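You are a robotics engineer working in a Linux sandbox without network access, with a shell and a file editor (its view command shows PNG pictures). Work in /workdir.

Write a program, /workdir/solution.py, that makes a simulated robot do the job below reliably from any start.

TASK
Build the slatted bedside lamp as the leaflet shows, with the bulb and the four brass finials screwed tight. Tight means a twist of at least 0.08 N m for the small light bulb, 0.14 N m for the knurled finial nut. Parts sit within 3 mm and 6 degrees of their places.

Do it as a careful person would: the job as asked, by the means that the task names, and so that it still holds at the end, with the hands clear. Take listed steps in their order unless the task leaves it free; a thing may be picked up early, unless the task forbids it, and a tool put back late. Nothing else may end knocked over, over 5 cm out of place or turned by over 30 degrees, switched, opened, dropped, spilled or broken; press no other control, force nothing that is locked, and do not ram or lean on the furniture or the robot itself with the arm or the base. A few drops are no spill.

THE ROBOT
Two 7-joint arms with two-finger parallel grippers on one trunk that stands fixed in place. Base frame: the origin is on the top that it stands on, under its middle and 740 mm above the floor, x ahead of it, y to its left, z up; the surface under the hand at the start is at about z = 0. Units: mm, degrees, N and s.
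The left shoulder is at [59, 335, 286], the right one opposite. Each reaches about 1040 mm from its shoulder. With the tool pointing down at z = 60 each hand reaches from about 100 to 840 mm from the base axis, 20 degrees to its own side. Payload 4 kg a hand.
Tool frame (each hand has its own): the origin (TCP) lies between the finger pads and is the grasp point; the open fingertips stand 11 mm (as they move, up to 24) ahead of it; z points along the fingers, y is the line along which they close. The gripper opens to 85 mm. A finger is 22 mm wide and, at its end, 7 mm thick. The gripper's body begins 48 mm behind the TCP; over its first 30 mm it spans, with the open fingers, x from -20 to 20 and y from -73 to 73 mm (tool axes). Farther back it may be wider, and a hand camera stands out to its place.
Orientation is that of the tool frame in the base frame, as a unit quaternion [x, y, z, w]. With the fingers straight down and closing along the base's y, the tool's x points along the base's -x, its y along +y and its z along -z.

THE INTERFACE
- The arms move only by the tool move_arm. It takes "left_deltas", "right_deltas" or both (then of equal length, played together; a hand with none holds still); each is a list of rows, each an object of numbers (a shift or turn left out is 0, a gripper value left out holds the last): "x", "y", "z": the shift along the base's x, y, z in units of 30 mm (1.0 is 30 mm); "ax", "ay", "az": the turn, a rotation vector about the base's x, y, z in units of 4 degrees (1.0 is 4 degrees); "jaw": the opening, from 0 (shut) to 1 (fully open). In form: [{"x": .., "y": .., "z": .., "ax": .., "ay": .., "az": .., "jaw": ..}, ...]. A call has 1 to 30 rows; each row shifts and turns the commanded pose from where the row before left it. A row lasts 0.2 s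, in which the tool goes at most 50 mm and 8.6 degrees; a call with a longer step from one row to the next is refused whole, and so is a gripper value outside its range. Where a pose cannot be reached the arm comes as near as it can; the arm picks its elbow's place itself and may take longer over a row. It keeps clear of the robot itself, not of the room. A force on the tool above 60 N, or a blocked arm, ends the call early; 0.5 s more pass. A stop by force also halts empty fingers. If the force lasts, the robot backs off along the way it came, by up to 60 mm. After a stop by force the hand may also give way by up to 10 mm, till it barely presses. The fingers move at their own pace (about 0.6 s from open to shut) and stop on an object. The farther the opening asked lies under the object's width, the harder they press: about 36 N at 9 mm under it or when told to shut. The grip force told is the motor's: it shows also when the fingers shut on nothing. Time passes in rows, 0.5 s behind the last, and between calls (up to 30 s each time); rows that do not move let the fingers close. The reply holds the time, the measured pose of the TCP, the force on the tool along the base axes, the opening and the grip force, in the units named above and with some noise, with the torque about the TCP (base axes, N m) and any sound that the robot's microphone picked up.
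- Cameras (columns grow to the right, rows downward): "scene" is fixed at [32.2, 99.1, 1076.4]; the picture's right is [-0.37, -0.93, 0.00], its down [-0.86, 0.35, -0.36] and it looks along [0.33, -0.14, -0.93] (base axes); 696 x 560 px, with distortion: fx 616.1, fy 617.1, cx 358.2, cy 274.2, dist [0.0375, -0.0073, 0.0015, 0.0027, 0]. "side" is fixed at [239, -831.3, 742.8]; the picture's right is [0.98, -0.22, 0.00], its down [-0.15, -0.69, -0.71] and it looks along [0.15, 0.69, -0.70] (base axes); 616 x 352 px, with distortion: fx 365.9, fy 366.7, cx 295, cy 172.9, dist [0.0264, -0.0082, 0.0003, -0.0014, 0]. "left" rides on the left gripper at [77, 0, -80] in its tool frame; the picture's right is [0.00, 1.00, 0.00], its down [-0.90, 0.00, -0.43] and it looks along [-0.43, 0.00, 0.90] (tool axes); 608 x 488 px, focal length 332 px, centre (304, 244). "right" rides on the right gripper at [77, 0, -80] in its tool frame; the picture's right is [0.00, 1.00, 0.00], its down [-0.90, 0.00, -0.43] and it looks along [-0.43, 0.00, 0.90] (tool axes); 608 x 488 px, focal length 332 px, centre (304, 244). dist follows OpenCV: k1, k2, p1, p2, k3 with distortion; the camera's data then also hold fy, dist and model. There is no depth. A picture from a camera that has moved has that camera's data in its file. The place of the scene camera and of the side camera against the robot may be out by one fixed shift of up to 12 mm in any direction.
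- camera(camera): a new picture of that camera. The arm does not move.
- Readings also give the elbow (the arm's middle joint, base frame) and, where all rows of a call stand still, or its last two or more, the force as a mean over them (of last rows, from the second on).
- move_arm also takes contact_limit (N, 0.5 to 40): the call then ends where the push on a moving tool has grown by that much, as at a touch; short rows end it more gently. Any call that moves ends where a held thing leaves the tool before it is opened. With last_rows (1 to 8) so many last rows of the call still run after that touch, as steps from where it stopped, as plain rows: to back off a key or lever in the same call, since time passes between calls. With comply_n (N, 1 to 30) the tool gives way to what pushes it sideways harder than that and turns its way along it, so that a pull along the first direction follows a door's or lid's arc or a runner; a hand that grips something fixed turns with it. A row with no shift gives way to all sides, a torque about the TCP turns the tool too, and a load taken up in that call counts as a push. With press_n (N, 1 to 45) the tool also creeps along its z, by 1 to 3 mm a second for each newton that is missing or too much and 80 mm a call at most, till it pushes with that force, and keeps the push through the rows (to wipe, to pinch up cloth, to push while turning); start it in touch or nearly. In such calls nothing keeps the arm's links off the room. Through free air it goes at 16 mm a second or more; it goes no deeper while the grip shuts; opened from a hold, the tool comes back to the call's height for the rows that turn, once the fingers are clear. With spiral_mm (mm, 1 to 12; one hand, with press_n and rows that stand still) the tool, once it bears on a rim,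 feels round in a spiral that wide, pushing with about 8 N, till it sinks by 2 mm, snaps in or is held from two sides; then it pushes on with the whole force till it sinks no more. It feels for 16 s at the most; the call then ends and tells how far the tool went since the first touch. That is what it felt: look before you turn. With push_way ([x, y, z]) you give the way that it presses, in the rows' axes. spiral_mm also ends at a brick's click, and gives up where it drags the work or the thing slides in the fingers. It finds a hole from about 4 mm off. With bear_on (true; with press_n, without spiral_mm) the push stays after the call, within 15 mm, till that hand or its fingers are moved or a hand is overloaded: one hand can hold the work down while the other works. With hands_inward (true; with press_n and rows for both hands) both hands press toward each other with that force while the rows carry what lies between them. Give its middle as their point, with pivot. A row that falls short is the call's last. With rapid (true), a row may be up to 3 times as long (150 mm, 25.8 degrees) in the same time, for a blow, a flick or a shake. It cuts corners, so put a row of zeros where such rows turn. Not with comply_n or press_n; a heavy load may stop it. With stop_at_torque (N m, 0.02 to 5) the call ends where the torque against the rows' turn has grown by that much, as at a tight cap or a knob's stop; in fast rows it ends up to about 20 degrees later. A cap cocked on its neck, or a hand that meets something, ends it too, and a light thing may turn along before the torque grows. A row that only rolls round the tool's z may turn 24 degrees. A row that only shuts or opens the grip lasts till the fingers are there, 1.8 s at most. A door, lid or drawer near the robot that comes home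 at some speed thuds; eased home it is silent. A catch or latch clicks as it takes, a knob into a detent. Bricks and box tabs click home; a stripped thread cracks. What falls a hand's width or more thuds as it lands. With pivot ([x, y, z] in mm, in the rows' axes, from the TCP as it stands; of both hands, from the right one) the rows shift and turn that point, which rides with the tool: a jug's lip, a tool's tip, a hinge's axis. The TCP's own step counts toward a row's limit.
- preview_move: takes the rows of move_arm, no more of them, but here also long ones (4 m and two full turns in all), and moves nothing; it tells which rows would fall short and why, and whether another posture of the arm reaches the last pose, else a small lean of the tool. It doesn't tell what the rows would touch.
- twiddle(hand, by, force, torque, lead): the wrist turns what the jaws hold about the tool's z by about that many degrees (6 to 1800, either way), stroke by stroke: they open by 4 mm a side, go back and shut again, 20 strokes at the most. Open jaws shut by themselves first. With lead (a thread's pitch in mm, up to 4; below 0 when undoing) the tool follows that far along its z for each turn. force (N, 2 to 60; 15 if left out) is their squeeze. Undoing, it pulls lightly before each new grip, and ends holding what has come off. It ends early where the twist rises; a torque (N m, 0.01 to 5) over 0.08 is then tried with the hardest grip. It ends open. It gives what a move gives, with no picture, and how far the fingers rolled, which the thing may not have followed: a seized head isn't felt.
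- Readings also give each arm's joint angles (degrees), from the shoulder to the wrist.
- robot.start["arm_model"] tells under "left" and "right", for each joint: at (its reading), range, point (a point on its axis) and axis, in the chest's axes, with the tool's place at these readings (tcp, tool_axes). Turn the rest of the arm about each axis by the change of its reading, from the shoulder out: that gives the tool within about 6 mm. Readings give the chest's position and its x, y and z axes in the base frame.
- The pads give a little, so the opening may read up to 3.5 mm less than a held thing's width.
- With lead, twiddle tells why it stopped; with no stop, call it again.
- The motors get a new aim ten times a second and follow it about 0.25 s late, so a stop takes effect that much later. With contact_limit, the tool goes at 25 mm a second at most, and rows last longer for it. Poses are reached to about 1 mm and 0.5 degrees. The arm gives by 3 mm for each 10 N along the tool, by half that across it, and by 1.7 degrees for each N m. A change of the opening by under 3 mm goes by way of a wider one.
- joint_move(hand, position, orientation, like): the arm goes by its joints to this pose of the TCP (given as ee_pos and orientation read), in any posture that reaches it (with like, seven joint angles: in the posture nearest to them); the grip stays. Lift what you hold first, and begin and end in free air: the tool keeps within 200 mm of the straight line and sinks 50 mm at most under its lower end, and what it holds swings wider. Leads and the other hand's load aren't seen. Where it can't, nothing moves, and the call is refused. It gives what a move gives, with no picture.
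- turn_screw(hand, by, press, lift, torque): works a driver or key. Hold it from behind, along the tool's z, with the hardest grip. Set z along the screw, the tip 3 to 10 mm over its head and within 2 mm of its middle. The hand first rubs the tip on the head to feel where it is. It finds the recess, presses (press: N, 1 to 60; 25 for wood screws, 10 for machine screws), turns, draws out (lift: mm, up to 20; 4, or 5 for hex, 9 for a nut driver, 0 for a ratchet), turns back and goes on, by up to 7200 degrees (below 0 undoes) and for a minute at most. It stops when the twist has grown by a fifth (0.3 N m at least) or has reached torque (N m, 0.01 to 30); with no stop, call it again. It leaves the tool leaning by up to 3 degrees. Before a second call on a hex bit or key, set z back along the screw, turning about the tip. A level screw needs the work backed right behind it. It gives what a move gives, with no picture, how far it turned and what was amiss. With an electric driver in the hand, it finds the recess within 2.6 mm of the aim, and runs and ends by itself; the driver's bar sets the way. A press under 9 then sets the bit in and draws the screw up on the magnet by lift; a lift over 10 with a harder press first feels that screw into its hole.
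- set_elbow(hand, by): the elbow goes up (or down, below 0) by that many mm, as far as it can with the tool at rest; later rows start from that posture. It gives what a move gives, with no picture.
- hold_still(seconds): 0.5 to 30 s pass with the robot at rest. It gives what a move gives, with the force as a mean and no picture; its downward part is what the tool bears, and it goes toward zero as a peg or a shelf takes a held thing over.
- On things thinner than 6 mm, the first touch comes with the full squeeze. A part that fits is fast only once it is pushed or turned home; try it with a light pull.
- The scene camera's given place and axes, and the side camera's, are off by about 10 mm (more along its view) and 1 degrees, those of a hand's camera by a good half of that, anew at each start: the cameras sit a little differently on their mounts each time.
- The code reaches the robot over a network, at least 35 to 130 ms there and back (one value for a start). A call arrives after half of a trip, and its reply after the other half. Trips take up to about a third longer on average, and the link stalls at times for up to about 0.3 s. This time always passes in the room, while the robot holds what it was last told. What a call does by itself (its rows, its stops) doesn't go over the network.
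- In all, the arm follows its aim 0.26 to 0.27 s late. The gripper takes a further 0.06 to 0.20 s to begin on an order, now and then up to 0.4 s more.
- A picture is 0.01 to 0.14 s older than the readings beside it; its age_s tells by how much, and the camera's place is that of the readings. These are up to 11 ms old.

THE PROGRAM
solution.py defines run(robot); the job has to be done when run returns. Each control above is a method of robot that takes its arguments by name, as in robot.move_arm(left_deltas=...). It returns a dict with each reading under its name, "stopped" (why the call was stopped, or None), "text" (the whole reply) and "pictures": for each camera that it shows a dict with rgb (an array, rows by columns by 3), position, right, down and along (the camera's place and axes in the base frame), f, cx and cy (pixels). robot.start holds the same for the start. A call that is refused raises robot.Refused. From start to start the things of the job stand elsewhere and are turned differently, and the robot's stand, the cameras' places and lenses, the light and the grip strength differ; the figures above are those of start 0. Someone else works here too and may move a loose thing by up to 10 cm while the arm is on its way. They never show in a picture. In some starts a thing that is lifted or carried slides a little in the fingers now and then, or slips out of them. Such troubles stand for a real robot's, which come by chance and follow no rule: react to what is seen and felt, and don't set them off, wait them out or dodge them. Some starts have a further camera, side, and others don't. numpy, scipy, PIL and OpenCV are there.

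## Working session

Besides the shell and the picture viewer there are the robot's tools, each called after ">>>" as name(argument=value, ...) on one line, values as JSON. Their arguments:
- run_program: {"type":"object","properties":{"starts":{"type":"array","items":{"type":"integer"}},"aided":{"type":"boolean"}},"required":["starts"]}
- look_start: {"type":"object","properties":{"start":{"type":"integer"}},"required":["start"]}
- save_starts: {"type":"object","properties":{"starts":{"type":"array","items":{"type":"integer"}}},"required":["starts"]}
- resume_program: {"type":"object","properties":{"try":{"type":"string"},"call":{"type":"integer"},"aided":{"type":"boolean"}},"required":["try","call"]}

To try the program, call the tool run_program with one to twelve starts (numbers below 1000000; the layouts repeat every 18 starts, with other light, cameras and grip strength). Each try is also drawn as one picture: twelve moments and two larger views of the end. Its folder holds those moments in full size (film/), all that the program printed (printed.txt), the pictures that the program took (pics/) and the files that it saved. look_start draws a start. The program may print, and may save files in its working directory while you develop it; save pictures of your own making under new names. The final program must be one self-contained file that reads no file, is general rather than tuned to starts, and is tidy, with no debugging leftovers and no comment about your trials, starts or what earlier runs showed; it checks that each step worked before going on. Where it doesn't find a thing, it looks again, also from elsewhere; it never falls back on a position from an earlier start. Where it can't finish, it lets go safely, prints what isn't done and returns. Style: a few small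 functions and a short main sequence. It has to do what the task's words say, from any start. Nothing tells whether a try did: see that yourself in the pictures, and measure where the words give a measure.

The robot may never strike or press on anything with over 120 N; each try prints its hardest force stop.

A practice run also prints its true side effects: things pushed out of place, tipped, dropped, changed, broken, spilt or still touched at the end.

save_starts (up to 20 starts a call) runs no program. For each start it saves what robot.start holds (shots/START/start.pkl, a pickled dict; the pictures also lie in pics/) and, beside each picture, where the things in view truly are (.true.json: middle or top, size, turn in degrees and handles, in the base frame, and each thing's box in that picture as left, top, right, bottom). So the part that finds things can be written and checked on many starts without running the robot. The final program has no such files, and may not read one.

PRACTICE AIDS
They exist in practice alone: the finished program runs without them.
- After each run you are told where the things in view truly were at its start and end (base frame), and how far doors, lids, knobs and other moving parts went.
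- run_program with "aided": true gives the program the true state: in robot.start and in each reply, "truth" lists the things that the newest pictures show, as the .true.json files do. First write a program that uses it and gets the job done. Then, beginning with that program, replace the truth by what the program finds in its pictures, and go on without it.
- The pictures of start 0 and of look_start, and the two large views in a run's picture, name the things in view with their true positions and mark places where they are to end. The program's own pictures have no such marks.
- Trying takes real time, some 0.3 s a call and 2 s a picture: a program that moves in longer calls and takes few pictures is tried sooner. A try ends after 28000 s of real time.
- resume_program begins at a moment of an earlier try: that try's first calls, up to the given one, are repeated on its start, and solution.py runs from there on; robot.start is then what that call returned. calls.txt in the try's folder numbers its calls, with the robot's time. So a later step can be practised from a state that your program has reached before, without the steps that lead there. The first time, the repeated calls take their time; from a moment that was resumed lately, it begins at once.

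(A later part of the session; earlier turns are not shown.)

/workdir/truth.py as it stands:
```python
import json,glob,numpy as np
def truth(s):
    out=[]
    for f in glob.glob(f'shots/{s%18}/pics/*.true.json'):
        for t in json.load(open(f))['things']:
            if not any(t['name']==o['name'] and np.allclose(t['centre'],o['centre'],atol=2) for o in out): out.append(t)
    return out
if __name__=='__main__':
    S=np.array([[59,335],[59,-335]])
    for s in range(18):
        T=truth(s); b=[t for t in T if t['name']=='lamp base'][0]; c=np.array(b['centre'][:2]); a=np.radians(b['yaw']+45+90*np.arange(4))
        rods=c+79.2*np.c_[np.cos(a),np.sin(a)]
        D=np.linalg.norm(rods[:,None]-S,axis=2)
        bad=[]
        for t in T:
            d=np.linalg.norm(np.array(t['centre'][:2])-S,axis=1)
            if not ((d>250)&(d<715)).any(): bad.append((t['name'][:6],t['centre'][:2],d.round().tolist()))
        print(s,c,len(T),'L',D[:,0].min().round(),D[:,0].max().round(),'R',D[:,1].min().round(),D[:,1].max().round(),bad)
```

```bash
cd /workdir && sed -n 430,860p lamp.py
```

```text
    window, best = np.mgrid[-40:41, -80:81, :1].reshape(3, -1).T * CELL, (0, Pose([800, 0, 0]))
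    for yaw in np.arange(-20, 21, 2):
        x, y, _ = spin(-yaw).apply(window).T
        kernel = np.where((x > 0) & (abs(y) < 205), 1.0, -1.0) * (x > -20) * (x < 50) * (abs(y) < 225)
        score = cv2.filter2D(white / (seen + 0.1), -1, kernel.reshape(81, 161))
        if score.max() > best[0]:
            best = score.max(), Pose(GRID.reshape(-1, 3)[score.argmax()], spin(yaw))
    return Thing("leaflet", best[1])


def find_base(views):
    """The base's pose in the view that shows it best, with its x axis along the grain of the wood."""
    found = [(score * view.shows(view.project(thing.pose(thing.shape[0])), 300).mean() - view.camera.pos[2] / 2000,
              view, thing.pose) for view in views for thing, score in detect(view) if thing.kind == "base" and score > 0.6]
    if not found:
        raise Trouble("the lamp's base is not in sight")
    _, view, pose = max(found, key=lambda sighting: sighting[0])
    top = np.mgrid[-70:70:1.0, -70:70:1.0, 30:31].reshape(3, -1).T
    wood = sample(view.rgb[..., 2].copy(), view.project(pose(top)).reshape(140, 140, 2))
    along, across = (np.abs(np.diff(wood, axis=axis)).clip(0, 6).mean() for axis in (0, 1))
    log("grain", along, across)
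    return pose if along < across else pose * twist(90 * YAW)


def lumps(views, kind, alike, unlike):
    """Guesses at parts in any position: the biggest lumps of their colour that the views agree on.

    The known solids that are alike in colour don't count; they and the unlike ones may hide a part."""
    space = GRID[::2, ::2, None] + np.arange(10, 170, 2 * CELL)[:, None] * Z[:3]
    votes, vetoes = np.zeros((2, *space.shape[:3]))
    for view in views:
        mask, pixels = view.masks[COLOURS[kind]], view.project(space.reshape(-1, 3))
        explained, hidden = (cv2.dilate(cover(view, solids), np.ones((7, 7))) > 0 for solids in (alike, alike + unlike))
        shown = view.shows(pixels, 280)
        columns, rows = np.int32(pixels[shown] + 0.5).T
        votes.flat[shown] += (mask & ~explained)[rows, columns]
        vetoes.flat[shown] += (~mask & ~hidden)[rows, columns]
    labels = ndimage.label((votes >= 2) & (votes >= 3 * vetoes))[0]
    weights = np.bincount(labels.ravel(), np.where(labels, votes, 0).ravel())
    for label in np.argsort(-weights)[:min(8, np.count_nonzero(weights > 20))]:
        points, weight = space[labels == label], votes[labels == label] ** 2
        middle = np.average(points, 0, weight)
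        axis = np.linalg.eigh((points - middle).T * weight @ (points - middle))[1][:, -1]
        along = spin(bearing(axis)) * twist(-np.degrees(np.arcsin(axis[2])) * PITCH).rot
        yield Thing(kind, Pose(middle - along.apply(centre(SHAPES[kind][0])), along))


def variants(guess):
    """The ways in which a part may have come to rest where a guess has it."""
    kind, pose = guess.kind, guess.pose
    if kind in SLATS:
        starts = [pose * twist(pitch * PITCH) for pitch in (-10, 0, 10)] + [pose.flat]
        return [Thing(kind, start * twist(shift * X), posture)
                for start in starts for shift in (-25, 0, 25) for posture in (UPRIGHT, LYING[kind])]
    turns = [spin(yaw) * twist(tilt * PITCH).rot for tilt in TILTS[kind] for yaw in range(0, 360 if tilt else 1, 30)]
    return [Thing(kind, Pose(guess.middle - turn.apply(centre(SHAPES[kind][0])), turn).at(
        -turn.apply(np.vstack(SHAPES[kind]))[:, 2].min())) for turn in turns]


def identify(views, guess, others):
    """The part, in whatever position, that fits several views best near a guess, and how well it fits."""
    views = [view for view in views if view.shows(view.project(guess.middle[None]), 300)]
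    hiding = [solid for solid in others if norm(solid - guess.middle).min() < 160]

    def refined(things, reaches, free):
        found = []
        for thing in things:
            pose, score = fit(views, thing.shape, thing.pose, reaches, free, hiding)
            lowest = pose(np.vstack(thing.shape))[:, 2].min()
            found.append((Thing(thing.kind, pose, thing.posture), score * (lowest > -4), min(abs(lowest), 4)))
        return sorted(found, key=lambda f: f[2] / 20 - f[1])

    near, coarse, fine = guess, (14, 7, 3), (10, 6, 4, 3, 2)
    if guess.kind == "nut":  # its highlights would lead a wide fit astray
        spots = (Thing("nut", Pose(guess.middle + shift).at(0)) for shift in np.mgrid[-9:10:3, -9:10:3, :1].T.reshape(-1, 3))
        near, coarse, fine = refined(spots, (3, 3), (X, Y))[0][0], (3, 3), (4, 3, 3, 2, 2)
    rough = refined(variants(near), coarse, (X, Y, Z))
    thing, score, _ = refined([guess] + [thing for thing, *_ in rough[:12]], fine, np.eye(6))[0]
    if thing.kind in TILTS:
        turn = spin(bearing(thing.pose.rot.apply(Z[:3]))) * twist((180 - thing.pose.tilt) * PITCH).rot
        thing.pose = Pose(thing.pose.pos, turn)
    if norm(thing.pose.flat(thing.shape[0]) - thing.pose(thing.shape[0])).max() < 5:
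        thing.pose = fit(views, thing.shape, thing.pose.flat, hiding=hiding)[0]
    coloured = any(share(view, thing.kind, thing.pose(thing.shape[0])) > 0.2 for view in views)
    return thing, score * (coloured and Clearance(others)(thing.middle[None]) > 4)


class Clearance:
    """Tells how far points are, sideways, from whatever stands as high as they are."""

    def __init__(self, solids):
        height = np.zeros(GRID.shape[:2], np.float32)
        for solid in sorted(solids, key=lambda s: s[:, 2].max()):
            cells = np.int32(np.round((solid - GRID[0, 0])[:, 1::-1] / CELL))
            cv2.fillConvexPoly(height, cv2.convexHull(cells), solid[:, 2].max())
        self.layers = np.array([cv2.distanceTransform(np.uint8(height <= z), cv2.DIST_L2, 3) for z in range(0, 280, 6)])

    def __call__(self, points):
        cells = np.c_[(points[:, 2] - 3) // 6, np.round((points - GRID[0, 0])[:, :2] / CELL)]
        cells = np.clip(cells, 0, np.array(self.layers.shape) - 1).astype(int)
        return CELL * min(self.layers[tuple(cells.T)].min(), 300)


# ---------------------------------------------------------------- moving

CRUISE = 280  # the height at which the hands pass over everything
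UPPER_ARM, FOREARM, HAND = 420.8, 314.4, 309.5
STILL = np.zeros(6)


def corner(a, b, opposite):
    """The angle between the sides a and b of a triangle."""
    return np.degrees(np.arccos(np.clip((a * a + b * b - opposite * opposite) / (2 * a * b), -1, 1)))


class Arm:
    def __init__(self, robot, side):
        self.robot, self.side, self.mount = robot, side, np.zeros(6)
        self.sign = 1 if side == "left" else -1
        self.shoulder = np.add(robot.start["chest position"], [59, 335 * self.sign, 0])
        self.part = self.held = None  # the thing in the hand and its pose in the tool's frame
        self.lens_places, self.offset = [], np.zeros(3)  # the offset makes the readings agree with the camera
        self.read(robot.start)

    @property
    def tool(self):
        return Pose(self.reading.pos + self.offset, self.reading.rot)

    def read(self, reply):
        """Takes in a reply's readings; gives the reason if the call was stopped."""
        self.reading = Pose(reply[f"{self.side}_ee_pos"], Rot.from_quat(reply[f"{self.side}_orientation"]))
        self.gap = reply[f"{self.side}_grip_width"]
        log.time = reply.get("time", log.time)
        if reply["stopped"] and "changed by as" not in reply["stopped"] or reply.get("sound"): log("    >", (reply["stopped"] or "")[:75], reply.get("sound"), self.tool.pos, self.gap)
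        return reply["stopped"]

    def joints(self, tool):
        """The joint angles for a pose with the elbow up; the forearm's own roll is left out."""
        wrist, (_, y, z) = tool([0, 0, -HAND]) - self.shoulder, tool.rot.as_matrix().T
        lean = np.degrees(np.arccos(wrist[2] / norm(wrist))) - corner(UPPER_ARM, norm(wrist), FOREARM)
        elbow = 180 - corner(UPPER_ARM, FOREARM, norm(wrist))
        forearm = Rot.from_euler("yz", [lean + elbow, bearing(wrist)], degrees=True).apply([0, 0, 1])
        hinge = np.cross(forearm, z)
        roll = wrap(180 + self.sign * bearing([hinge @ y, np.cross(hinge, y) @ z]))
        return np.array([-self.sign * bearing(wrist), lean, 0, elbow, 0, np.degrees(np.arccos(forearm @ z)), roll])

    def reaches(self, tool):
        """Whether the tool can get to a pose from the cruising height above it, without the arm meeting the trunk."""
        if norm(np.linspace(self.shoulder, tool([0, 0, -HAND]))[:, :2]).min() < 115:
            return False
        postures = (self.joints(tool.at(z)) for z in (tool.pos[2], tool.pos[2] + 60, CRUISE))
        return all(19 < q[3] < 142 and q[5] < 112 and abs(q[6]) < 160 for q in postures)

    def check(self, stop, expected=False):
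        """Raises Trouble if the held part is gone or a move was stopped unexpectedly."""
        if self.part and (self.gap < self.part.width - 4.5 or "left the tool" in (stop or "")):
            self.release()
            raise Trouble("a part slipped out of the fingers")
        if stop and not expected:
            raise Trouble(stop)
        return stop

    def play(self, steps, gap=None, **options):
        """Runs steps of (mm, degrees); gives the reason if a touch that was looked for stopped them."""
        rows = [dict(zip(("x", "y", "z", "ax", "ay", "az"), np.divide(step, [30, 30, 30, 4, 4, 4]).tolist())) for step in steps]
        if gap is not None:
            rows[0]["jaw"] = min(gap / 85, 1)
        return self.check(self.read(self.robot.move_arm(**{f"{self.side}_deltas": rows}, **options)), bool(options))

    def move(self, goal, step=45, **options):
        """Goes straight to a pose."""
        change = np.r_[goal.pos - self.tool.pos, (goal.rot * self.tool.rot.inv()).as_rotvec(degrees=True)]
        count = min(30, int(max(norm(change[:3]) / step, norm(change[3:]) / 8)) + 1)
        return self.play([change / count] * count, **options)

    def ease(self, goal, force):
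        """Goes to a pose in ever shorter stages, which is precise; tells whether a touch stopped it."""
        return any(self.move(goal * twist(-back * Z), 5, contact_limit=force) for back in (17, 8, 3, 0))

    def swing(self, pose):
        """Goes to a pose by the joints; tells whether there was a way."""
        try:
            reply = self.robot.joint_move(hand=self.side, position=pose.pos.tolist(),
                                          orientation=pose.rot.as_quat().tolist(), like=self.joints(pose).tolist())
        except self.robot.Refused:
            log("  refused", pose.pos, pose.tilt)
            return False
        self.check(self.read(reply))
        return True

    def travel(self, goal):
        """Goes to a pose over everything."""
        if self.tool.pos[2] < CRUISE - 10:
            self.move(self.tool.at(CRUISE))
        above, detour = goal.at(max(goal.pos[2], CRUISE)), Pose([430, 200 * self.sign, CRUISE], down(180))
        if not (self.swing(above) or self.swing(detour) and self.swing(above)):
            raise Trouble("the arm finds no way")
        if goal.pos[2] < CRUISE:
            self.move(goal)
        if norm(self.tool.pos - goal.pos) > 12:
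            raise Trouble("the arm fell short")

    def park(self):
        home = Pose([300, 620 * self.sign, 330], down(180 * self.sign))
        if norm(self.tool.pos - home.pos) > 30:
            self.travel(home)

    def grip(self, gap):
        self.play([STILL], gap)

    def clamp(self, thing):
        """Closes the fingers on a part."""
        self.grip(thing.width - GRIPS[thing.kind].squeeze)
        if abs(self.gap - thing.width + 0.5) > 3.5:
            log("  gap", self.gap)
            raise Trouble(f"the fingers missed the {thing.kind}")
        self.part = thing

    def release(self, gap=None):
        gap, self.part, self.held = gap or self.part.opening, None, None
        self.grip(gap)

    def foot(self):
        """The height of the held part's foot."""
        return (self.tool * self.held).pos[2]

    def lower(self, z, step=2, force=3):
        """Lowers the held part's foot to a height, or till it touches; gives the height reached."""
        self.move(self.tool.at(self.tool.pos[2] + z - self.foot()), step, contact_limit=force)
        log("  lower", round(z, 1), round(self.foot(), 1))
        return self.foot()

    def look(self):
        """A picture from the hand's camera, once the arm has settled."""
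        self.play([STILL])
        view = View(self.robot.camera(camera=self.side)["pictures"][self.side], self.mount)
        self.lens_places.append(self.reading.inv()(view.given.pos))
        self.offset = view.given.pos - self.reading(np.mean(self.lens_places[:len(SURVEY)], 0))
        return view

    def measure(self, view, thing, pose, free):
        """Fits a part that is near the fingers to a picture."""
        fingers = [self.tool(box(12, 10, -50, 24) + side * (self.gap / 2 + 9) * Y[:3]) for side in (-1, 1)]
        marks = HOLES if thing.kind in SLATS and not thing.lying else []
        return fit([view], thing.shape + marks, pose, free=free, hiding=fingers)

    def follow_slide(self, view):
        """Measures how far the held part has slid down and, if that does not explain the picture, tilted."""
        pose, tilt, fits = self.tool * self.held, PITCH - np.radians(GRIPS[self.part.kind].height) * X, []
        for free in [(Z,), (Z, tilt)] if self.part.kind in SLATS else [(Z,)]:
            for slide in range(-4, 17, 4):
                found, score = self.measure(view, self.part, pose * twist(-slide * Z), free)
                fits.append((score - 0.12 * (len(free) - 1) - norm(found.pos - pose.pos) / 100, found))
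        score, found = max(fits, key=lambda f: f[0])
        log("  slide", self.gap, (pose.inv() * found).pos, (pose.inv() * found).rot.as_rotvec(degrees=True)[1], score, self.offset)
        if score > 0.35:
            self.held = self.tool.inv() * found


# ---------------------------------------------------------------- the table

SURVEY = [(400, 90, 310, 40, -5), (350, 280, 300, 80, 0), (270, 110, 330, 130, -15), (460, 200, 380, 170, -20),
          (320, 300, 290, 190, -5), (370, 250, 300, 280, -10), (330, 450, 360, 210, -15)]  # x, y, z, yaw, pitch


class Table:
    """What is known of the loose things and of the lamp."""

    def __init__(self, robot):
        self.arms = [Arm(robot, side) for side in ("left", "right")]
        self.things, self.fixed, self.failed_grasps = [], [], []
        self.lamp, self.built = None, []

    def other(self, arm):
        return self.arms[arm is self.arms[0]]

    def lamp_solids(self, built):
        return [self.lamp(solid) for solid in SHAPES["base"] + solids_of(built)]

    def solids(self, but=None):
        """Everything but one loose thing."""
        return solids_of([t for t in self.things + self.fixed if t is not but]) + self.lamp_solids(self.built)

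    def lacking(self):
        """The kinds of which fewer are known than the lamp still needs."""
        return list(Counter(part.kind for part in PARTS[len(self.built):]) - Counter(t.kind for t in self.things))

    def survey(self, turn):
        """Looks the whole table over with both hands' cameras and gives the views; turn varies them."""
        views, known = [], self.things
        for arm in self.arms:
            self.other(arm).park()
            arm.grip(85)
            for x, y, z, yaw, pitch in SURVEY:
                arm.travel(Pose([x, y * arm.sign, z], down((yaw + turn) * arm.sign, pitch)))
                views.append(arm.look())
            if not arm.mount.any():
                arm.mount = calibrate(views[-len(SURVEY):])
        self.fixed = self.fixed or [find_leaflet(views), Thing("robot", UPRIGHT)]
        self.lamp, self.things = self.lamp or find_base(views), []
        for view in views:
            self.note(view)
        log("survey", self.lamp.pos, self.lamp.yaw, len(self.things), self.lacking())
        for thing in self.things:
            twins = (k for k in known if k.kind == thing.kind and norm(k.pose.pos - thing.pose.pos) < 6)
            thing.doubtful = bool(known) and thing.kind in GRIPS and not any(k.quality and not k.doubtful for k in twins)
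        self.confirm()
        return views

    def is_loose(self, view, thing):
        """Whether a sighting is neither a picture on the leaflet nor a bit of the lamp."""
        x, y, _ = self.fixed[0].pose.inv()(thing.pose.pos)
        silhouette = cover(view, [thing.pose(thing.shape[0])]) > 0
        on_lamp = cover(view, self.lamp_solids(self.built))[silhouette].sum() > 0.4 * silhouette.sum()
        return not (on_lamp or thing.kind == "base" or thing.pose.pos[0] > 800 or (x > 0 and abs(y) < 210))

    def note(self, view):
        """Takes in the upright things that a view shows, and gives them."""
        seen = []
        for new, score in sorted(detect(view), key=lambda found: -found[1]):
            if score < (0.5 if new.kind == "nut" else 0.7) or not self.is_loose(view, new):
                continue
            near = (t for t in self.things if t.kind == new.kind and norm((t.middle - new.middle)[:2]) < max(20, t.width))
            thing, quality = next(near, new), score / norm(view.camera.pos - new.pose.pos)
            if thing is new:
                new.doubtful = new.kind == "nut"
                self.things.append(new)
            if thing.level and not thing.lying and thing not in seen:
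                seen.append(thing)
                if quality > min(thing.quality, 1 / 300):
                    yaw = thing.pose.yaw + wrap(new.pose.yaw - thing.pose.yaw, thing.symmetry)
                    thing.pose, thing.quality = Pose(new.pose.pos, spin(yaw)), quality
        return seen

    def look_round(self, point):
        """Close views of a point from all sides that an arm gets to."""
        room, tools = Clearance(self.solids()), []
        for yaw in range(0, 360, 60):
            ladder = (Pose(point, down(yaw, 15)) * twist(-back * Z) for back in (110, 150, 190, 240))
            tools += [tool for tool in ladder if room(tool(hand_points(85))) > 12][:1]
        arm = max(self.arms, key=lambda arm: sum(map(arm.reaches, tools)))
        self.other(arm).park()
        arm.grip(85)
        views = []
        for tool in sorted(filter(arm.reaches, tools), key=lambda tool: arm.joints(tool)[6]):
            arm.travel(tool)
            views.append(arm.look())
        return views

    def inspect(self, guess):
        """Replaces a guess at a part that may have fallen over by what close views show."""
        views = self.look_round(guess.middle)
        self.things = [thing for thing in self.things if thing is not guess]
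        thing, score = identify(views, guess, self.solids())
        log("  inspect", thing.kind, guess.middle.round(), len(views), thing.lying, thing.middle.round(), round(180 - thing.pose.tilt), score)
        if score > 0.5:
            self.things.append(thing)

    def confirm(self):
        for thing in [thing for thing in self.things if thing.doubtful]:
            self.inspect(thing)

    def search(self, views):
        """Looks for the lacking parts in any position."""
        for kind in self.lacking():
            alike = [t for t in self.things + self.built if COLOURS[t.kind] == COLOURS[kind]]
            alike = solids_of(self.fixed + [t for t in alike if t in self.things]) + [
                self.lamp(solid) for solid in solids_of(t for t in alike if t in self.built)]
            found = [identify(views, guess, self.solids()) for guess in lumps(views, kind, alike, self.solids())]
            log("  search", kind, *(f"{t.middle.round()}{s:.2f}" for t, s in found))
            for guess, score in sorted(found, key=lambda f: -f[1])[:4]:
                if score > 0.3 and kind in self.lacking():
                    self.inspect(guess)

    def lamp_view(self, yaw, aside=0):
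        return Pose(self.lamp.pos + spin(yaw).apply([25, aside, CRUISE]), down(yaw))

    def measure_lamp(self, view):
        """Finds the lamp anew, searching around if it has been moved; tells whether it had stayed put."""
        solids, before = solids_of(self.built), self.lamp
        pose, score = fit([view], SHAPES["base"] + solids, before, (8, 4, 2))
        log("  lamp", pose.pos[:2], round(pose.yaw, 2), round(score, 2))
        if score < 0.45:
            starts = (before * Pose([x, y, 0]) for x, y in itertools.product(range(-100, 101, 25), repeat=2))
            fits = (fit([view], SHAPES["base"] + solids, start, (20, 12, 6, 2)) for start in starts)
            pose, score = max(fits, key=lambda found: found[1])
            log("  searched", pose.pos[:2], round(pose.yaw, 2), round(score, 2))
        if score < 0.45:
            raise Trouble("the lamp is not where it was")
        self.lamp = fit([view], SHAPES["base"], pose, (2, 2), hiding=[pose(solid) for solid in solids])[0]
        return norm(self.lamp.pos - before.pos) < 10

    def seated(self, views, part):
        """The pose of a part if the views show it at its seat; it may yet stand higher on its rods or thread."""
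        seat = self.lamp * part.pose
        top = {"bulb": 9, "sleeve": 1, "nut": 7}.get(part.kind, max(1, 100 - seat.pos[2]))
        fits = [fit(views, part.shape, seat * twist(rise * Z), (3, 2), (X, Y, Z), self.lamp_solids(self.built))
                for rise in np.arange(0, top, 4)]
        pose, score = max(fits, key=lambda found: found[1])
        log("  check", len(views), (seat.inv() * pose).pos, score)
        return pose if score > 0.5 else None


# ---------------------------------------------------------------- picking up and putting down

def holds(thing):
    """The tool's poses that hold a part with the fingertips off the table, in its frame, each with offset and pitch."""
    yaws = range(0, 360, 180 if thing.kind in SLATS or thing.lying else 15)
    offsets = (0, -10, 10, -30, 30, -50, 50) if thing.kind in SLATS else (0, -4, 4, -8, 8) if thing.lying else (0,)
    for yaw, offset, pitch in itertools.product(yaws, offsets, (0, -15, 15, -30, 30, -40, 40, -50, -60)):
        tool = thing.pose * twist(yaw * YAW) * thing.grasp(offset, pitch)
        lift = max(0, 3.5 + abs(pitch) / 60 - tool(box(11, thing.opening / 2 + 4, 24, 24))[:, 2].min())
        if tool.tilt < 61 and lift * np.cos(np.radians(tool.tilt)) < 23 - GRIPS[thing.kind].ahead:
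            yield thing.pose.inv() * tool.at(tool.pos[2] + lift), offset, pitch


def hover(tool):
    """The pose from which a grasp is approached."""
    return Pose(tool([0, 0, -50]) + [0, 0, 50], tool.rot)


def margin(room, thing, tool):
    """The room that the hand has on its way to a grasp."""
    points = hand_points(thing.opening)
    swept = np.vstack([tool(points), hover(tool)(points)])
    return room(swept) if swept[:, 2].min() > 2 else 0


def grasps(table, thing, room, placers=()):
    """The ways to take up a part as (cost, arm, hold, direct); direct ones need no second grasp from the table."""
    for hold, offset, pitch in holds(thing):
```

```bash
cd /workdir && sed -n 860,1300p lamp.py; cat mk.py
```

```text
    for hold, offset, pitch in holds(thing):
        tool = thing.pose * hold
        arms = [arm for arm in table.arms if arm.reaches(tool) and arm.reaches(hover(tool))]
        free = margin(room, thing, tool) if arms else 0
        for arm in arms * int(free >= (2 if thing.lying and thing.kind == "nut" else 3)):
            handy = thing.kind in SLATS if thing.lying else arm in placers
            direct = handy and thing.level and pitch == 0 and abs(offset) <= 10
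            failures = sum(a is arm and norm(t([50, 0, -200]) - tool([50, 0, -200])) < 30 for a, t in table.failed_grasps)
            awkward = max(abs(pitch), tool.tilt) + abs(offset) / 3 + abs(arm.joints(tool)[6]) / 50 + norm(tool.pos - arm.shoulder) / 100
            yield 60 * (not direct) + 80 * failures + 2000 / min(free, 25) ** 2 + awkward, arm, hold, direct


def readings(thing):
    """Ways to see a part, each with a cost: a fallen round one may be stood up, laid on its side or just moved."""
    yield 0, thing
    if thing.kind in TILTS and not thing.level and not thing.lying:
        if thing.kind == "sleeve":
            yield 0, Thing("sleeve", thing.pose * twist(104 * Z + 180 * PITCH))
        for yaw in range(0, 360, 15):
            spot = Pose(thing.middle, spin(yaw)).at(0)
            yield 100, Thing(thing.kind, thing.pose * twist(yaw * YAW) * LYING[thing.kind].inv(), LYING[thing.kind])
            if thing.kind == "nut" and yaw < 180:
                yield 200, Thing("nut", spot, spot.inv() * thing.pose)


def best_grasp(table, things, placers=()):
    """The first of some things that can be taken up, and the safest way to do so."""
    for thing in things:
        room = Clearance(table.solids(thing))
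        options = [(cost + extra, reading, *way) for extra, reading in readings(thing)
                   for cost, *way in grasps(table, reading, room, placers)]
        if options:
            cost, reading, *way = min(options, key=lambda option: option[0])
            thing.pose, thing.posture = reading.pose, reading.posture
            log("plan", thing.kind + "L" * thing.lying + "T" * (not thing.level), thing.middle[:2].round(), *(lambda a, h, d: (a.side, round((thing.pose * h).yaw), d, round(cost), h.pos.round(), round((thing.pose * h).tilt), margin(room, thing, thing.pose * h)))(*way))
            return thing, *way
    raise Trouble("no suitable part is in sight and in reach")


def still_there(table, arm, thing, hold):
    """Takes a close look at a part and corrects its pose; tells whether the planned grasp still stands."""
    before, view = thing.pose, arm.look()
    seen = thing in table.note(view)
    pose, score = arm.measure(view, thing, thing.pose, (X, Y, YAW) if thing.symmetry > 1 else (X, Y))
    log("  seen", seen, (before.inv() * pose).pos[:2], wrap(pose.yaw - before.yaw), score)
    if score < 0.45 and not seen:
        table.things.remove(thing)
        return False
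    if score >= 0.45 and thing.level:
        thing.pose = pose
    unmoved = norm(thing.pose.pos - before.pos) < 6 and abs(wrap(thing.pose.yaw - before.yaw)) < 10
    return unmoved and margin(Clearance(table.solids(thing)), thing, thing.pose * hold) >= 2


def approach(table, arm, thing, hold):
    """Brings the open fingers just over a part; if things have been moved, backs off, looks round and gives False."""
    table.other(arm).park()
    arm.grip(thing.opening)
    arm.travel(hover(thing.pose * hold))
    if still_there(table, arm, thing, hold):
        touched = arm.move(thing.pose * hold * twist(-GRIPS[thing.kind].back * Z), 5, contact_limit=8)
        if not touched and still_there(table, arm, thing, hold):
            return True
    arm.move(arm.tool.at(CRUISE))
    table.note(arm.look())
    return False


def pose_in_hand(arm, thing):
    """Measures the pose of a part that the fingers have just closed on."""
    yaw = arm.tool.yaw + wrap(180 * round((thing.pose.yaw - arm.tool.yaw) / 180), thing.symmetry)
    centred = Pose(arm.tool(arm.tool.inv()(thing.pose.pos) * [1, 0, 1]), spin(yaw)).at(0)
    pose, score = arm.measure(arm.look(), thing, centred, (X, Y, YAW) if thing.kind in SLATS else (X, Y))
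    log("  held", arm.gap, (centred.inv() * pose).pos[:2], wrap(pose.yaw - centred.yaw), score)
    if score < 0.3:
        arm.release()
        raise Trouble(f"the {thing.kind} is not where it should be in the fingers")
    return pose


def pick(table, arm, thing, hold):
    """Takes up a part; gives False if things have been moved."""
    table.failed_grasps.append((arm, thing.pose * hold))
    if not approach(table, arm, thing, hold):
        return False
    table.things.remove(thing)
    if arm.ease(thing.pose * hold, 8):
        raise Trouble(f"the fingers did not get round the {thing.kind}")
    log("  at", ((thing.pose * hold).inv() * arm.tool).pos)
    arm.clamp(thing)
    pose = pose_in_hand(arm, thing) if thing.level else thing.pose
    arm.held = arm.tool.inv() * pose
    table.failed_grasps.pop()
    if thing.level:
        arm.move(hover(arm.tool), 20)
    elif arm.move(arm.tool.at(arm.tool.pos[2] + 70), 5, contact_limit=4):
        arm.lower(thing.pose.pos[2])
        arm.release()
        raise Trouble(f"the {thing.kind} is caught")
    return True


def carry(table, arm, goal):
    """Takes the held part to a pose, round the lamp rather than over it."""
    start, end = ((pose.pos - table.lamp.pos)[:2] for pose in (arm.tool, goal))
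    if norm(np.linspace(start, end)).min() < 110 < norm(start):
        between = bearing(start) + wrap(bearing(end) - bearing(start)) / 2
        turns = (goal.rot, arm.tool.rot)
        ways = (Pose(table.lamp.pos + spin(between).apply([r, 0, CRUISE]), rot) for r in (220, 170) for rot in turns)
        for way in itertools.islice(filter(arm.reaches, ways), 1):
            arm.travel(way)
    arm.travel(goal)


def free_spot(table, arm, takers):
    """A roomy spot on which the arm can put its part down and from which it can go on to its seat."""
    part, room, hand = arm.part, Clearance(table.solids()), arm.held.inv()
    x, y, _ = np.abs(part.shape[0]).max(0)
    points = np.vstack([hand(hand_points(part.opening))[::7], filled(-x, x, -y, y, 0, 0)])
    shunned = [table.lamp.pos] + [thing.middle for thing in table.things if not thing.level]
    places = [p for p in itertools.product(range(150, 560, 30), range(-450, 331, 30), [0])
              if room(np.array([p])) > 35 and norm(np.subtract(shunned, p)).min() > 170]

    def serves(spot):
        if part.kind in TILTS and part.posture is LYING[part.kind]:
            return all(any(grasps(table, Thing(part.kind, spot * twist(yaw * YAW) * part.posture), room)) for yaw in (-10, 10))
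        return any(taker.reaches(spot * part.grasp()) and norm(spot.pos - taker.shoulder) > 410 for taker in takers)

    spots = [Pose(place, spin(yaw)) for place in places for yaw in range(0, 360, 45)]
    for spot in sorted(spots, key=lambda spot: norm(spot.pos - arm.tool.pos) / 20 - 2 * min(room(spot(points)), 35)):
        if arm.reaches(spot * hand) and serves(spot):
            log("  aside", spot.pos, spot.yaw, room(spot(points)))
            return spot
    raise Trouble("there is no free spot on the table")


def set_aside(table, arm, takers):
    """Puts the held part down where one of the takers can pick it."""
    part, spot = arm.part, free_spot(table, arm, takers)
    table.other(arm).park()
    carry(table, arm, spot.at(50) * arm.held.inv())
    arm.follow_slide(arm.look())
    arm.move(spot.at(25) * arm.held.inv(), 5, contact_limit=3)
    arm.lower(-6)
    doubtful = part.doubtful or part.lying or not part.level
    table.things.append(Thing(part.kind, (arm.tool * arm.held).flat, part.posture, doubtful))
    arm.release()
    arm.move(hover(arm.tool), 20)


def hand_over(table, giver):
    """Rights a slat that lay on its side: the other hand takes it by its narrow sides and puts it down."""
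    taker, slat = table.other(giver), Thing(giver.part.kind, UPRIGHT)
    meeting = Pose([max(400, table.lamp.pos[0] + 60), 120, 340]) * twist(-45 * giver.sign * ROLL) * twist(180 * YAW)
    carry(table, giver, meeting * giver.held.inv())
    giver.follow_slide(giver.look())
    upright = twist(8 * Z - 90 * giver.sign * ROLL) * twist(-10.75 * Z)
    hold = slat.grasp(-55)
    taker.grip(slat.opening)
    taker.travel(giver.tool * giver.held * upright * hold * twist(-120 * Z))
    taker.move(giver.tool * giver.held * upright * hold * twist(-40 * Z))
    if taker.ease(giver.tool * giver.held * upright * hold, 8):
        raise Trouble("the other hand did not get round the slat")
    taker.clamp(slat)
    taker.held = taker.tool.inv() * giver.tool * giver.held * upright
    log("  taken", taker.gap, (hold * taker.held).pos)
    giver.release()
    giver.move(giver.tool * twist(-120 * Z))
    set_aside(table, taker, table.arms)


def make_room(table):
    """Moves away the parts that the growing lamp would put out of the hand's reach."""
    later = Clearance(solids_of(table.fixed) + table.lamp_solids(PARTS))
    for thing in [t for t in table.things if t.kind in GRIPS and norm(t.pose.pos - table.lamp.pos) < 200]:
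        if not any(grasps(table, thing, later)) and any(grasps(table, thing, Clearance(table.solids(thing)))):
            log("make room")
            _, arm, hold, _ = best_grasp(table, [thing])
            if pick(table, arm, thing, hold):
                set_aside(table, arm, table.arms)


def ways_to_place(table, arm, part):
    """The poses of a part's seat, in the lamp's frame, at which an arm can work; the easiest first."""
    def tool(way):
        pose = table.lamp * way * part.grasp()
        return pose.at(max(LOWEST, pose.pos[2]))
    ways = [part.pose * twist(yaw * YAW) for yaw in range(0, 360, max(part.symmetry, 90))]
    ways = [way for way in ways if arm.reaches(tool(way)) and arm.reaches(table.lamp_view(tool(way).yaw))]
    return sorted(ways, key=lambda way: abs(arm.joints(tool(way))[6]))


def neighbours(table, things):
    """The other parts that may keep the hand from some things, the nearest first."""
    room = Clearance(solids_of(things))
    gaps = {t: room(np.linspace(*t.pose(t.shape[0][[0, -1]])) * [1, 1, 0]) for t in table.things if t.kind in GRIPS}
    return sorted((t for t in gaps if gaps[t] < 70 and t not in things), key=gaps.get)


def fetch(table, part):
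    """Gives an arm that holds a loose part so that it can bring it to its seat."""
    placers = [arm for arm in table.arms if ways_to_place(table, arm, part)]
    for _ in range(10):
        table.confirm()
        things = [thing for thing in table.things if thing.kind == part.kind]
        things.sort(key=lambda thing: (thing.level, thing.quality > 0, norm(thing.pose.pos - table.lamp.pos)))
        thing, arm, hold, direct = best_grasp(table, things + neighbours(table, things), placers)
        if not pick(table, arm, thing, hold):
            continue
        if direct and thing.lying:
            hand_over(table, arm)
        elif direct and thing in things:
            return arm
        else:
            set_aside(table, arm, placers if thing in things else table.arms)
    raise Trouble(f"could not take up a {part.kind}")


# ---------------------------------------------------------------- assembling

LOWEST = 123     # with the TCP any lower over a slat's seat, the hand would meet the sleeve
SHOULDER = 136   # below their threads the rods are thicker
PARTS = [Thing("bulb", Pose([0, 0, 39])), Thing("sleeve", Pose([0, 0, BASE_TOP])),
         *(Thing(SLATS[layer % 2], twist(90 * layer * YAW) * Pose([0, side, BASE_TOP + layer * SLAT_HEIGHT]))
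           for layer in range(5) for side in (-56, 56)),
         *(Thing("nut", Pose(rod).at(BASE_TOP + 5 * SLAT_HEIGHT)) for rod in RODS)]  # in the leaflet's order
WAYS_IN = {"bulb": (56, 47), "sleeve": (36, 30), "nut": (ROD_TOP, 146)}  # the foot's height at the rim and once it is in
THREADS = {"bulb": (2.8, 0.08), "nut": (1, 0.14)}  # the lead and the twist that is tight


def aim(table, arm, part):
    """Looks at the lamp from beside a part's seat, where nothing can fall on it; gives the seat's pose and the view."""
    for _ in range(3):
        ways = ways_to_place(table, arm, part)
        if not ways:
            raise Trouble("the lamp is out of this arm's reach")
        seat = table.lamp * ways[0]
        side = np.sign(-round(ways[0].inv().pos[1]) or seat.inv()(arm.tool.pos)[1])
        carry(table, arm, next(filter(arm.reaches, (table.lamp_view(seat.yaw, side * y) for y in (130, 100, 0)))))
        view = arm.look()
        if table.measure_lamp(view):
            break
    return table.lamp * ways[0], view


def line_up(table, arm, part, mouth):
    """Brings the held part just above its way in; gives the pose of its seat."""
    arm.move(arm.tool.at(arm.tool.pos[2] + max(0, 165 - arm.foot())), 5, contact_limit=5)
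    goal, view = aim(table, arm, part)
    arm.follow_slide(view)
    arm.move(arm.tool.at(arm.tool.pos[2] + ROD_TOP + 25 - arm.foot()))
    arm.move(goal.at(ROD_TOP + 20) * arm.held.inv(), 20)
    arm.ease(goal.at(mouth + 3) * arm.held.inv(), 4)
    log("  lined", (goal.inv() * arm.tool * arm.held).pos[:2], (goal.inv() * arm.tool * arm.held).rot.as_rotvec(degrees=True), arm.foot())
    return goal


def wiggle(arm, attempt):
    """Sweeps the held slat to and fro under a light push, so that the rods find its holes."""
    t = np.linspace(0, 2 * np.pi, 11)[:, None]
    sweep, rock = np.r_[spin(70 * attempt).apply([3.5, 0, 0]), 0, 0, 0], 1.2 * (-1) ** attempt * YAW
    arm.play(np.diff(np.sin(t) * sweep + np.sin(2 * t) * rock, axis=0), press_n=3)


def thread_slat(table, arm, part):
    """Threads a slat onto two rods and tells whether it went down; the upper layers press the lower ones home."""
    goal, seat = line_up(table, arm, part, ROD_TOP), part.pose.pos[2]
    floor = max(seat, LOWEST - arm.tool.pos[2] + arm.foot())
    for attempt in range(10):
        threaded = arm.foot() < SHOULDER - 4 or arm.lower(SHOULDER - 6) < SHOULDER - 4
        if threaded and arm.lower(floor - (4 if floor == seat else 0), 4, 8 + attempt) < floor + 1.5 + attempt / 3:
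            return True
        if arm.foot() > ROD_TOP - 2:
            arm.move(goal.at(arm.foot()) * arm.held.inv())
        wiggle(arm, attempt)
    return False


def insert(table, arm, part):
    """Brings a round part down to where it rests in or on its counterpart; tells whether it got there."""
    mouth, depth = WAYS_IN[part.kind]
    goal = line_up(table, arm, part, mouth)
    if arm.lower(depth - 4) > depth + 2:
        arm.play([STILL] * 3, press_n=5, spiral_mm=3)
        log("  spiral", arm.foot())
    log("  in", (goal.inv() * arm.tool * arm.held).pos[:2], round(goal.yaw))
    return abs(arm.foot() - depth) < 3 and norm(((arm.tool * arm.held).pos - goal.pos)[:2]) < 5


def take_hold(arm, part, pose):
    """Grips a part that stands on its thread squarely."""
    if arm.ease(pose * part.grasp(), 8):
        raise Trouble(f"the fingers did not get round the {part.kind}")
    arm.clamp(part)
    arm.held = arm.tool.inv() * pose


def screw(arm, part):
    """Turns an inserted part till it is well over the twist that is tight and has gone down its thread."""
    (lead, tight), rolled, pose = THREADS[part.kind], 0, arm.tool * arm.held
    if arm.tool.tilt > 2:
        log("  square", arm.tool.tilt)
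        arm.release()
        take_hold(arm, part, Pose(pose.pos, spin(pose.yaw)))
    arm.play([STILL] * 3, press_n=5)
    log("  pressed", arm.foot())
    travel, arm.part = min(arm.foot(), WAYS_IN[part.kind][1]) - part.pose.pos[2], None
    for _ in range(6):
        reply = arm.robot.twiddle(hand=arm.side, by=1800, force=15, lead=lead, torque=tight + 0.045)
        stop, rolled = arm.read(reply) or "", rolled + reply["fingers rolled"]
        log("  twiddle", reply.get("fingers rolled"), round(arm.foot(), 1), arm.gap)
        slipped_at = re.search(r"slip, at about ([\d.]+)", stop)
        holds_fast = "rose to the torque" in stop or slipped_at and float(slipped_at[1]) > tight + 0.02
        if holds_fast and rolled / 360 * lead > travel - 2:
            return
        if arm.gap < part.width - 4.5:
            break
    raise Trouble(f"the {part.kind} does not screw home")


def finish(table, arm, part):
    """Tightens a part that has been put in, lets it go and checks that it is in its place."""
    if part.kind in THREADS:
        screw(arm, part)
    arm.release(part.width + (12 if part.kind in THREADS else 9))
    arm.move(arm.tool.at(CRUISE))
    arm.move(table.lamp_view(arm.tool.yaw))
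    view = arm.look()
    table.measure_lamp(view)
    if not table.seated([view], part):
        raise Trouble(f"the {part.kind} is not to be seen in its place")


def mount(table, part):
    arm = fetch(table, part)
    put_in = thread_slat if part.kind in SLATS else insert
    if not any(put_in(table, arm, part) for _ in range(3)):
        raise Trouble(f"the {part.kind} does not go into its place")
    finish(table, arm, part)


def take_over(table, part):
    """Tells whether a part has stayed in its place after some trouble, and tightens it if so."""
    pose = table.seated(table.look_round(table.lamp(part.middle)), part)
    if pose and part.kind in THREADS:
        arm = max(table.arms, key=lambda arm: len(ways_to_place(table, arm, part)))
        table.other(arm).park()
        goal = aim(table, arm, part)[0].at(pose.pos[2])
        arm.grip(part.opening)
        arm.move((goal * part.grasp()).at(CRUISE))
        arm.move(goal * part.grasp() * twist(-60 * Z))
        take_hold(arm, part, goal)
        finish(table, arm, part)
    return pose is not None


def free_hands(table):
    """Sets down whatever a hand still holds, opens the fingers and lifts them clear."""
    for arm in sorted(table.arms, key=lambda arm: arm.part is not None):
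        if arm.part:
            arm.move(arm.tool.at(arm.tool.pos[2] + max(0, 165 - arm.foot())), 5, contact_limit=5)
            set_aside(table, arm, table.arms)
        else:
            arm.grip(arm.gap + 10)
            arm.move(arm.tool * twist(-60 * Z))


def build(table, part, attempt):
    """One attempt at the next part; it starts with a fresh look at the table unless all has gone well."""
    try:
        if attempt:
            free_hands(table)
        if attempt or not table.lamp:
            views = table.survey(20 * (attempt % 3) - 10 * (attempt > 0))
            if attempt and part.kind in table.lacking() and take_over(table, part):
                return True
            table.search(views)
        make_room(table)
        mount(table, part)
    except Trouble as trouble:
        log("TROUBLE", trouble)
        return False
    return True


def run(robot):
    table = Table(robot)
    for part in PARTS:
        if not any(build(table, part, attempt) for attempt in range(7)):
            break
        table.built.append(part)
    free_hands(table)
    for arm in table.arms:
        arm.park()
    for part in PARTS[len(table.built):]:
        print("Not mounted:", part.kind)
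# builds solution.py from lamp.py; with "dev", log() writes to log.txt; extra files are appended
import sys,re
s=open('/workdir/lamp.py').read()
if 'dev' in sys.argv:
    s=s.replace('''def log(*a):
    pass
''','''np.set_printoptions(precision=2, suppress=True, linewidth=200)
def log(*a):
    with open("log.txt", "a") as f:
        print(*[round(float(x), 2) if isinstance(x, (float, np.floating)) else x for x in a], *([f"@{log.time}"] if a[0] in ("plan", "TROUBLE") else []), file=f)
''')
    for f in sys.argv[2:]: s+='\n\n'+open(f).read()
else:
    s=s.replace('def log(*a):\n    pass\nlog.time = 0\n\n','')
    s=''.join(l for l in s.splitlines(True) if not re.search(r'(^\s*|: )log[(.]',l))
open('/workdir/solution.py','w').write(s)
```

```bash
cd /workdir && cat t9.py; cat show.sh; cat par.sh; sed -n 1,80p t37.py; ls runs | tail -14; cat slip.py
```

```text
# planning test on all 18 layouts from the truth
import lamp, pickle, time, sys
from lamp import *
from truth import truth
np.set_printoptions(precision=1,suppress=True,linewidth=200)
K={'walnut slat':'walnut','maple slat':'maple','small light bulb':'bulb','frosted sleeve':'sleeve','knurled finial nut':'nut'}
class Fake:
    start=pickle.load(open('shots/0/start.pkl','rb'))
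def table(s):
    T=Table(Fake); T.fixed=[Thing('leaflet',Pose([800,0,0])),Thing('robot',Pose())]
    for t in truth(s):
        p=Pose([*t['centre'][:2],0],spin(t['yaw']))
        if t['name']=='lamp base': T.lamp=p
        elif t['name'] in K: T.things.append(Thing(K[t['name']],p,quality=1))
        elif 'block' in t['name'] or 'stand' in t['name']: T.things.append(Thing('block',p,quality=1))
    return T
if __name__=='__main__':
  for s in range(18):
    T=table(s)
    t0=time.time(); room=Clearance(solids_of(T.fixed)+T.lamp_solids(PARTS)); out=[]
    for th in T.things:
        if th.kind in GRIPS and norm(th.pose.pos-T.lamp.pos)<200 and not any(grasps(T,th,room)): out.append(f'HEM {th.kind}{th.pose.pos[:2]}')
    last=[]
    lamp.log=lambda *a:last.append(a); lamp.log.time=0
    for part in PARTS:
        pl=[a for a in T.arms if ways_to_place(T,a,part)]
        if not pl: out.append('NOPLACER')
        things=sorted((t for t in T.things if t.kind==part.kind),key=lambda t:norm(t.pose.pos-T.lamp.pos))
        if things:
            try:
                th,arm,tool,direct=best_grasp(T,things,pl); T.things.remove(th); a=last[-1]
                if not direct or a[-1]<9 or th is not things[0]: out.append(f"{len(T.built)}:{th.kind[0]}{a[3][0]}{a[2]}{'D' if direct else ''}{'' if th is things[0] else '*'} t{a[-2]} m{a[-1]:.0f}")
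            except Trouble: out.append(f'!! {part.kind} {[t.pose.pos[:2] for t in things]}')
        T.built.append(part)
    print(s,round(time.time()-t0),' | '.join(out),flush=True)
#!/bin/bash
grep -vE "^mount|^grain${2:+|$2}" $1/log.txt | sed -E 's/^survey.*\] (-?[0-9.]+) ([0-9]+) (.*)/survey \2 \3/; s/ +/ /g; s/\[ /[/g; s/\. / /g; s/\.\]/]/g; s/ \]/]/g' | cut -c1-${3:-130}
#!/bin/bash
# runs a script on several arguments, two at a time
s=$1; shift; i=0; rm -f v/o_*.txt
for a in "$@"; do i=$((i+1)); OMP_NUM_THREADS=1 OPENBLAS_NUM_THREADS=1 timeout 270 python $s "$a" > v/o_$(printf %02d $i).txt 2>&1 & [ $((i%2)) = 0 ] && wait; done; wait; cat v/o_*.txt | cut -c1-230 | tail -60
from t9 import *
last=[]
lamp.log=lambda *a:last.append(a); lamp.log.time=0
rng=np.random.default_rng(int(sys.argv[1]))
def rest(x,y,yaw,tilt):
    turn=spin(yaw)*twist(tilt*PITCH).rot
    return Thing('nut',Pose(np.array([x,y,0])-turn.apply([0,0,11]),turn).at(-turn.apply(SHAPES['nut'][0])[:,2].min()))
for k in range(14):
    s=int(rng.integers(18)); T=table(s); T.things=[t for t in T.things if t.kind=='block']; T.built=PARTS[:14]
    near=k%2==0
    p=T.lamp(spin(90*rng.integers(4)).apply([93,rng.uniform(-80,80),0])) if near else np.array([rng.uniform(150,720),rng.uniform(-600,500),0])
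    if not near and norm(p-T.lamp.pos)<130: continue
    tilt=rng.choice([48,90,90,90,138,172]); th=rest(*p[:2],rng.uniform(0,360),tilt); T.things.append(th)
    pl=[a for a in T.arms if ways_to_place(T,a,PARTS[14])]; out=[]; t0=time.time()
    for step in range(6):
        try:
            th,arm,hold,direct=best_grasp(T,[th],pl); a=last[-1]; out.append(f'{a[1]} {a[3][0]} c{a[6]} t{a[-2]} m{a[-1]:.0f}')
            if direct: break
            T.things.remove(th); arm.part=th; arm.held=hold.inv(); arm.reading=th.pose*hold
            spot=free_spot(T,arm,pl); true=spot*th.posture; ax=true.rot.apply([0,0,1]); tl=180-true.tilt
            th=Thing('nut',spot) if tl<5 else rest(*spot.pos[:2],bearing(ax)+rng.uniform(-5,5),tl); T.things.append(th); arm.part=None
        except Trouble as e: out.append('!! '+str(e)[:20]); break
    print(s,'N' if near else ' ',p[:2].round(),tilt,' | '.join(out),'%.0fs'%(time.time()-t0),flush=True)
033_start123
033_start125
034_start300
034_start301
034_start302
034_start303
034_start304
034_start305
034_start306
034_start307
034_start308
034_start309
034_start310
034_start311
# practice harness: lets go of carried parts at random, skips the screwing
CHANCE = {"walnut": 0.08, "maple": 0.08, "nut": 0.75, "bulb": 0.15, "sleeve": 0.15}
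_pick, _move, _swing, _inspect, _build = pick, Arm.move, Arm.swing, Table.inspect, build
rng = None
def pick(table, arm, thing, hold):
    global rng
    rng = rng or np.random.default_rng(int(abs(table.lamp.yaw) * 1000))
    arm.budget = None
    done = _pick(table, arm, thing, hold)
    arm.drops = getattr(arm, "drops", 0)
    if done and thing.level and not thing.lying and rng.random() < CHANCE[thing.kind] and table.attempt < 1:
        arm.budget = rng.uniform(0, 600)
    return done
def maybe_drop(arm, goal):
    if not arm.part or getattr(arm, "budget", None) is None: return
    way = goal.pos - arm.tool.pos
    if norm(way) < arm.budget:
        arm.budget -= norm(way); return
    at, arm.budget, kind = Pose(arm.tool.pos + way * arm.budget / norm(way), arm.tool.rot), None, arm.part.kind
    _move(arm, at * twist(rng.uniform(-14, 14) * ROLL + rng.uniform(-20, 20) * PITCH))
    arm.part = arm.held = None
    arm.play([np.r_[way / norm(way) * [25, 25, 0], 0, 0, 0]] * 2, arm.gap + 12)
    log("DROP", kind, at.pos.round())
    raise Trouble("dropped")
def move(arm, goal, step=45, **options):
    maybe_drop(arm, goal); return _move(arm, goal, step, **options)
def swing(arm, pose):
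    maybe_drop(arm, pose); return _swing(arm, pose)
def inspect(table, guess):
    _inspect(table, guess)
    arm = min(table.arms, key=lambda a: a.tool.pos[2])
    name = {"nut": "finial"}.get(guess.kind, guess.kind)
    log("  TRUTH", [(t['centre'], t.get('tilt')) for t in arm.robot.camera(camera=arm.side).get('truth', []) if name in t['name'] and norm(np.array(t['centre']) - guess.middle) < 50])
def build(table, part, attempt):
    table.attempt = attempt
    return attempt < 4 and _build(table, part, attempt)
def screw(arm, part):
    arm.robot.twiddle(hand=arm.side, by=300, force=15, lead=THREADS[part.kind][0], torque=0.13); arm.part = None; arm.play([STILL])
Arm.move, Arm.swing, Table.inspect = move, swing, inspect
```

```bash
cd /workdir && cat runs/034_start303/log.txt | tail -40; cat runs/034_start303/printed.txt | tail
```

```text
  lined [ 0.62 -0.81] [0.11 0.08 0.05] 152.62
  lower 130 130.1
  lower 92.3 91.4
  lamp [352.07 -87.68] 4.46 0.6
  check 1 [-0.48  0.25 -2.84] 0.91
plan maple [ 194. -412.] right -178 False 91 [34.  0. 30.] 15 107.25 @654.0
  seen True [-0.78  0.21] 0.13 1.0
  seen False [ 0.2  -0.34] -0.01 0.9
  at [-0.3  -0.13 -0.33]
  held 16.1 [0.14 0.57] -0.23 0.96
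  aside [ 330. -450.    0.] 45.0 148.92
  slide 16.1 [-0.53  0.   -0.69] 2.09 0.75 [-0.6  -0.18  0.03]
  lower -6 0.4
plan maple [ 330. -449.] right -135 True 8 [ 0.  0. 30.] 0 184.92 @701.0
  seen True [ 0.   -1.43] 0.21 0.99
  seen True [0.19 0.15] 0.02 0.97
  at [-0.89  0.31 -0.85]
  held 16.1 [0.06 0.86] 0.09 0.93
  lamp [351.59 -87.16] 4.4 0.62
  slide 16.1 [0.   0.   0.15] 0.0 0.96 [-0.4   0.13 -0.3 ]
  lined [ 0.04 -0.07] [-0.19 -0.03  0.28] 154.39
  lower 130 150.5
  lower 130 136.5
  lower 130 130.0
  lower 92.0 96.0
  lamp [351.11 -86.92] 4.45 0.6
  check 1 [-0.3   0.32 -0.6 ] 0.97
TROUBLE no suitable part is in sight and in reach @759.6
survey [351.01 -87.51   0.  ] 4.63 8 []
TROUBLE no suitable part is in sight and in reach @842.9
survey [351.01 -87.51   0.  ] 4.63 8 []
TROUBLE no suitable part is in sight and in reach @931.4
survey [351.01 -87.51   0.  ] 4.63 8 []
TROUBLE no suitable part is in sight and in reach @1019.6
survey [351.01 -87.51   0.  ] 4.63 8 []
TROUBLE no suitable part is in sight and in reach @1105.0
survey [351.01 -87.51   0.  ] 4.63 8 []
TROUBLE no suitable part is in sight and in reach @1191.7
survey [351.01 -87.51   0.  ] 4.63 8 []
TROUBLE no suitable part is in sight and in reach @1279.5
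Not mounted: maple
Not mounted: walnut
Not mounted: walnut
Not mounted: nut
Not mounted: nut
Not mounted: nut
Not mounted: nut
```

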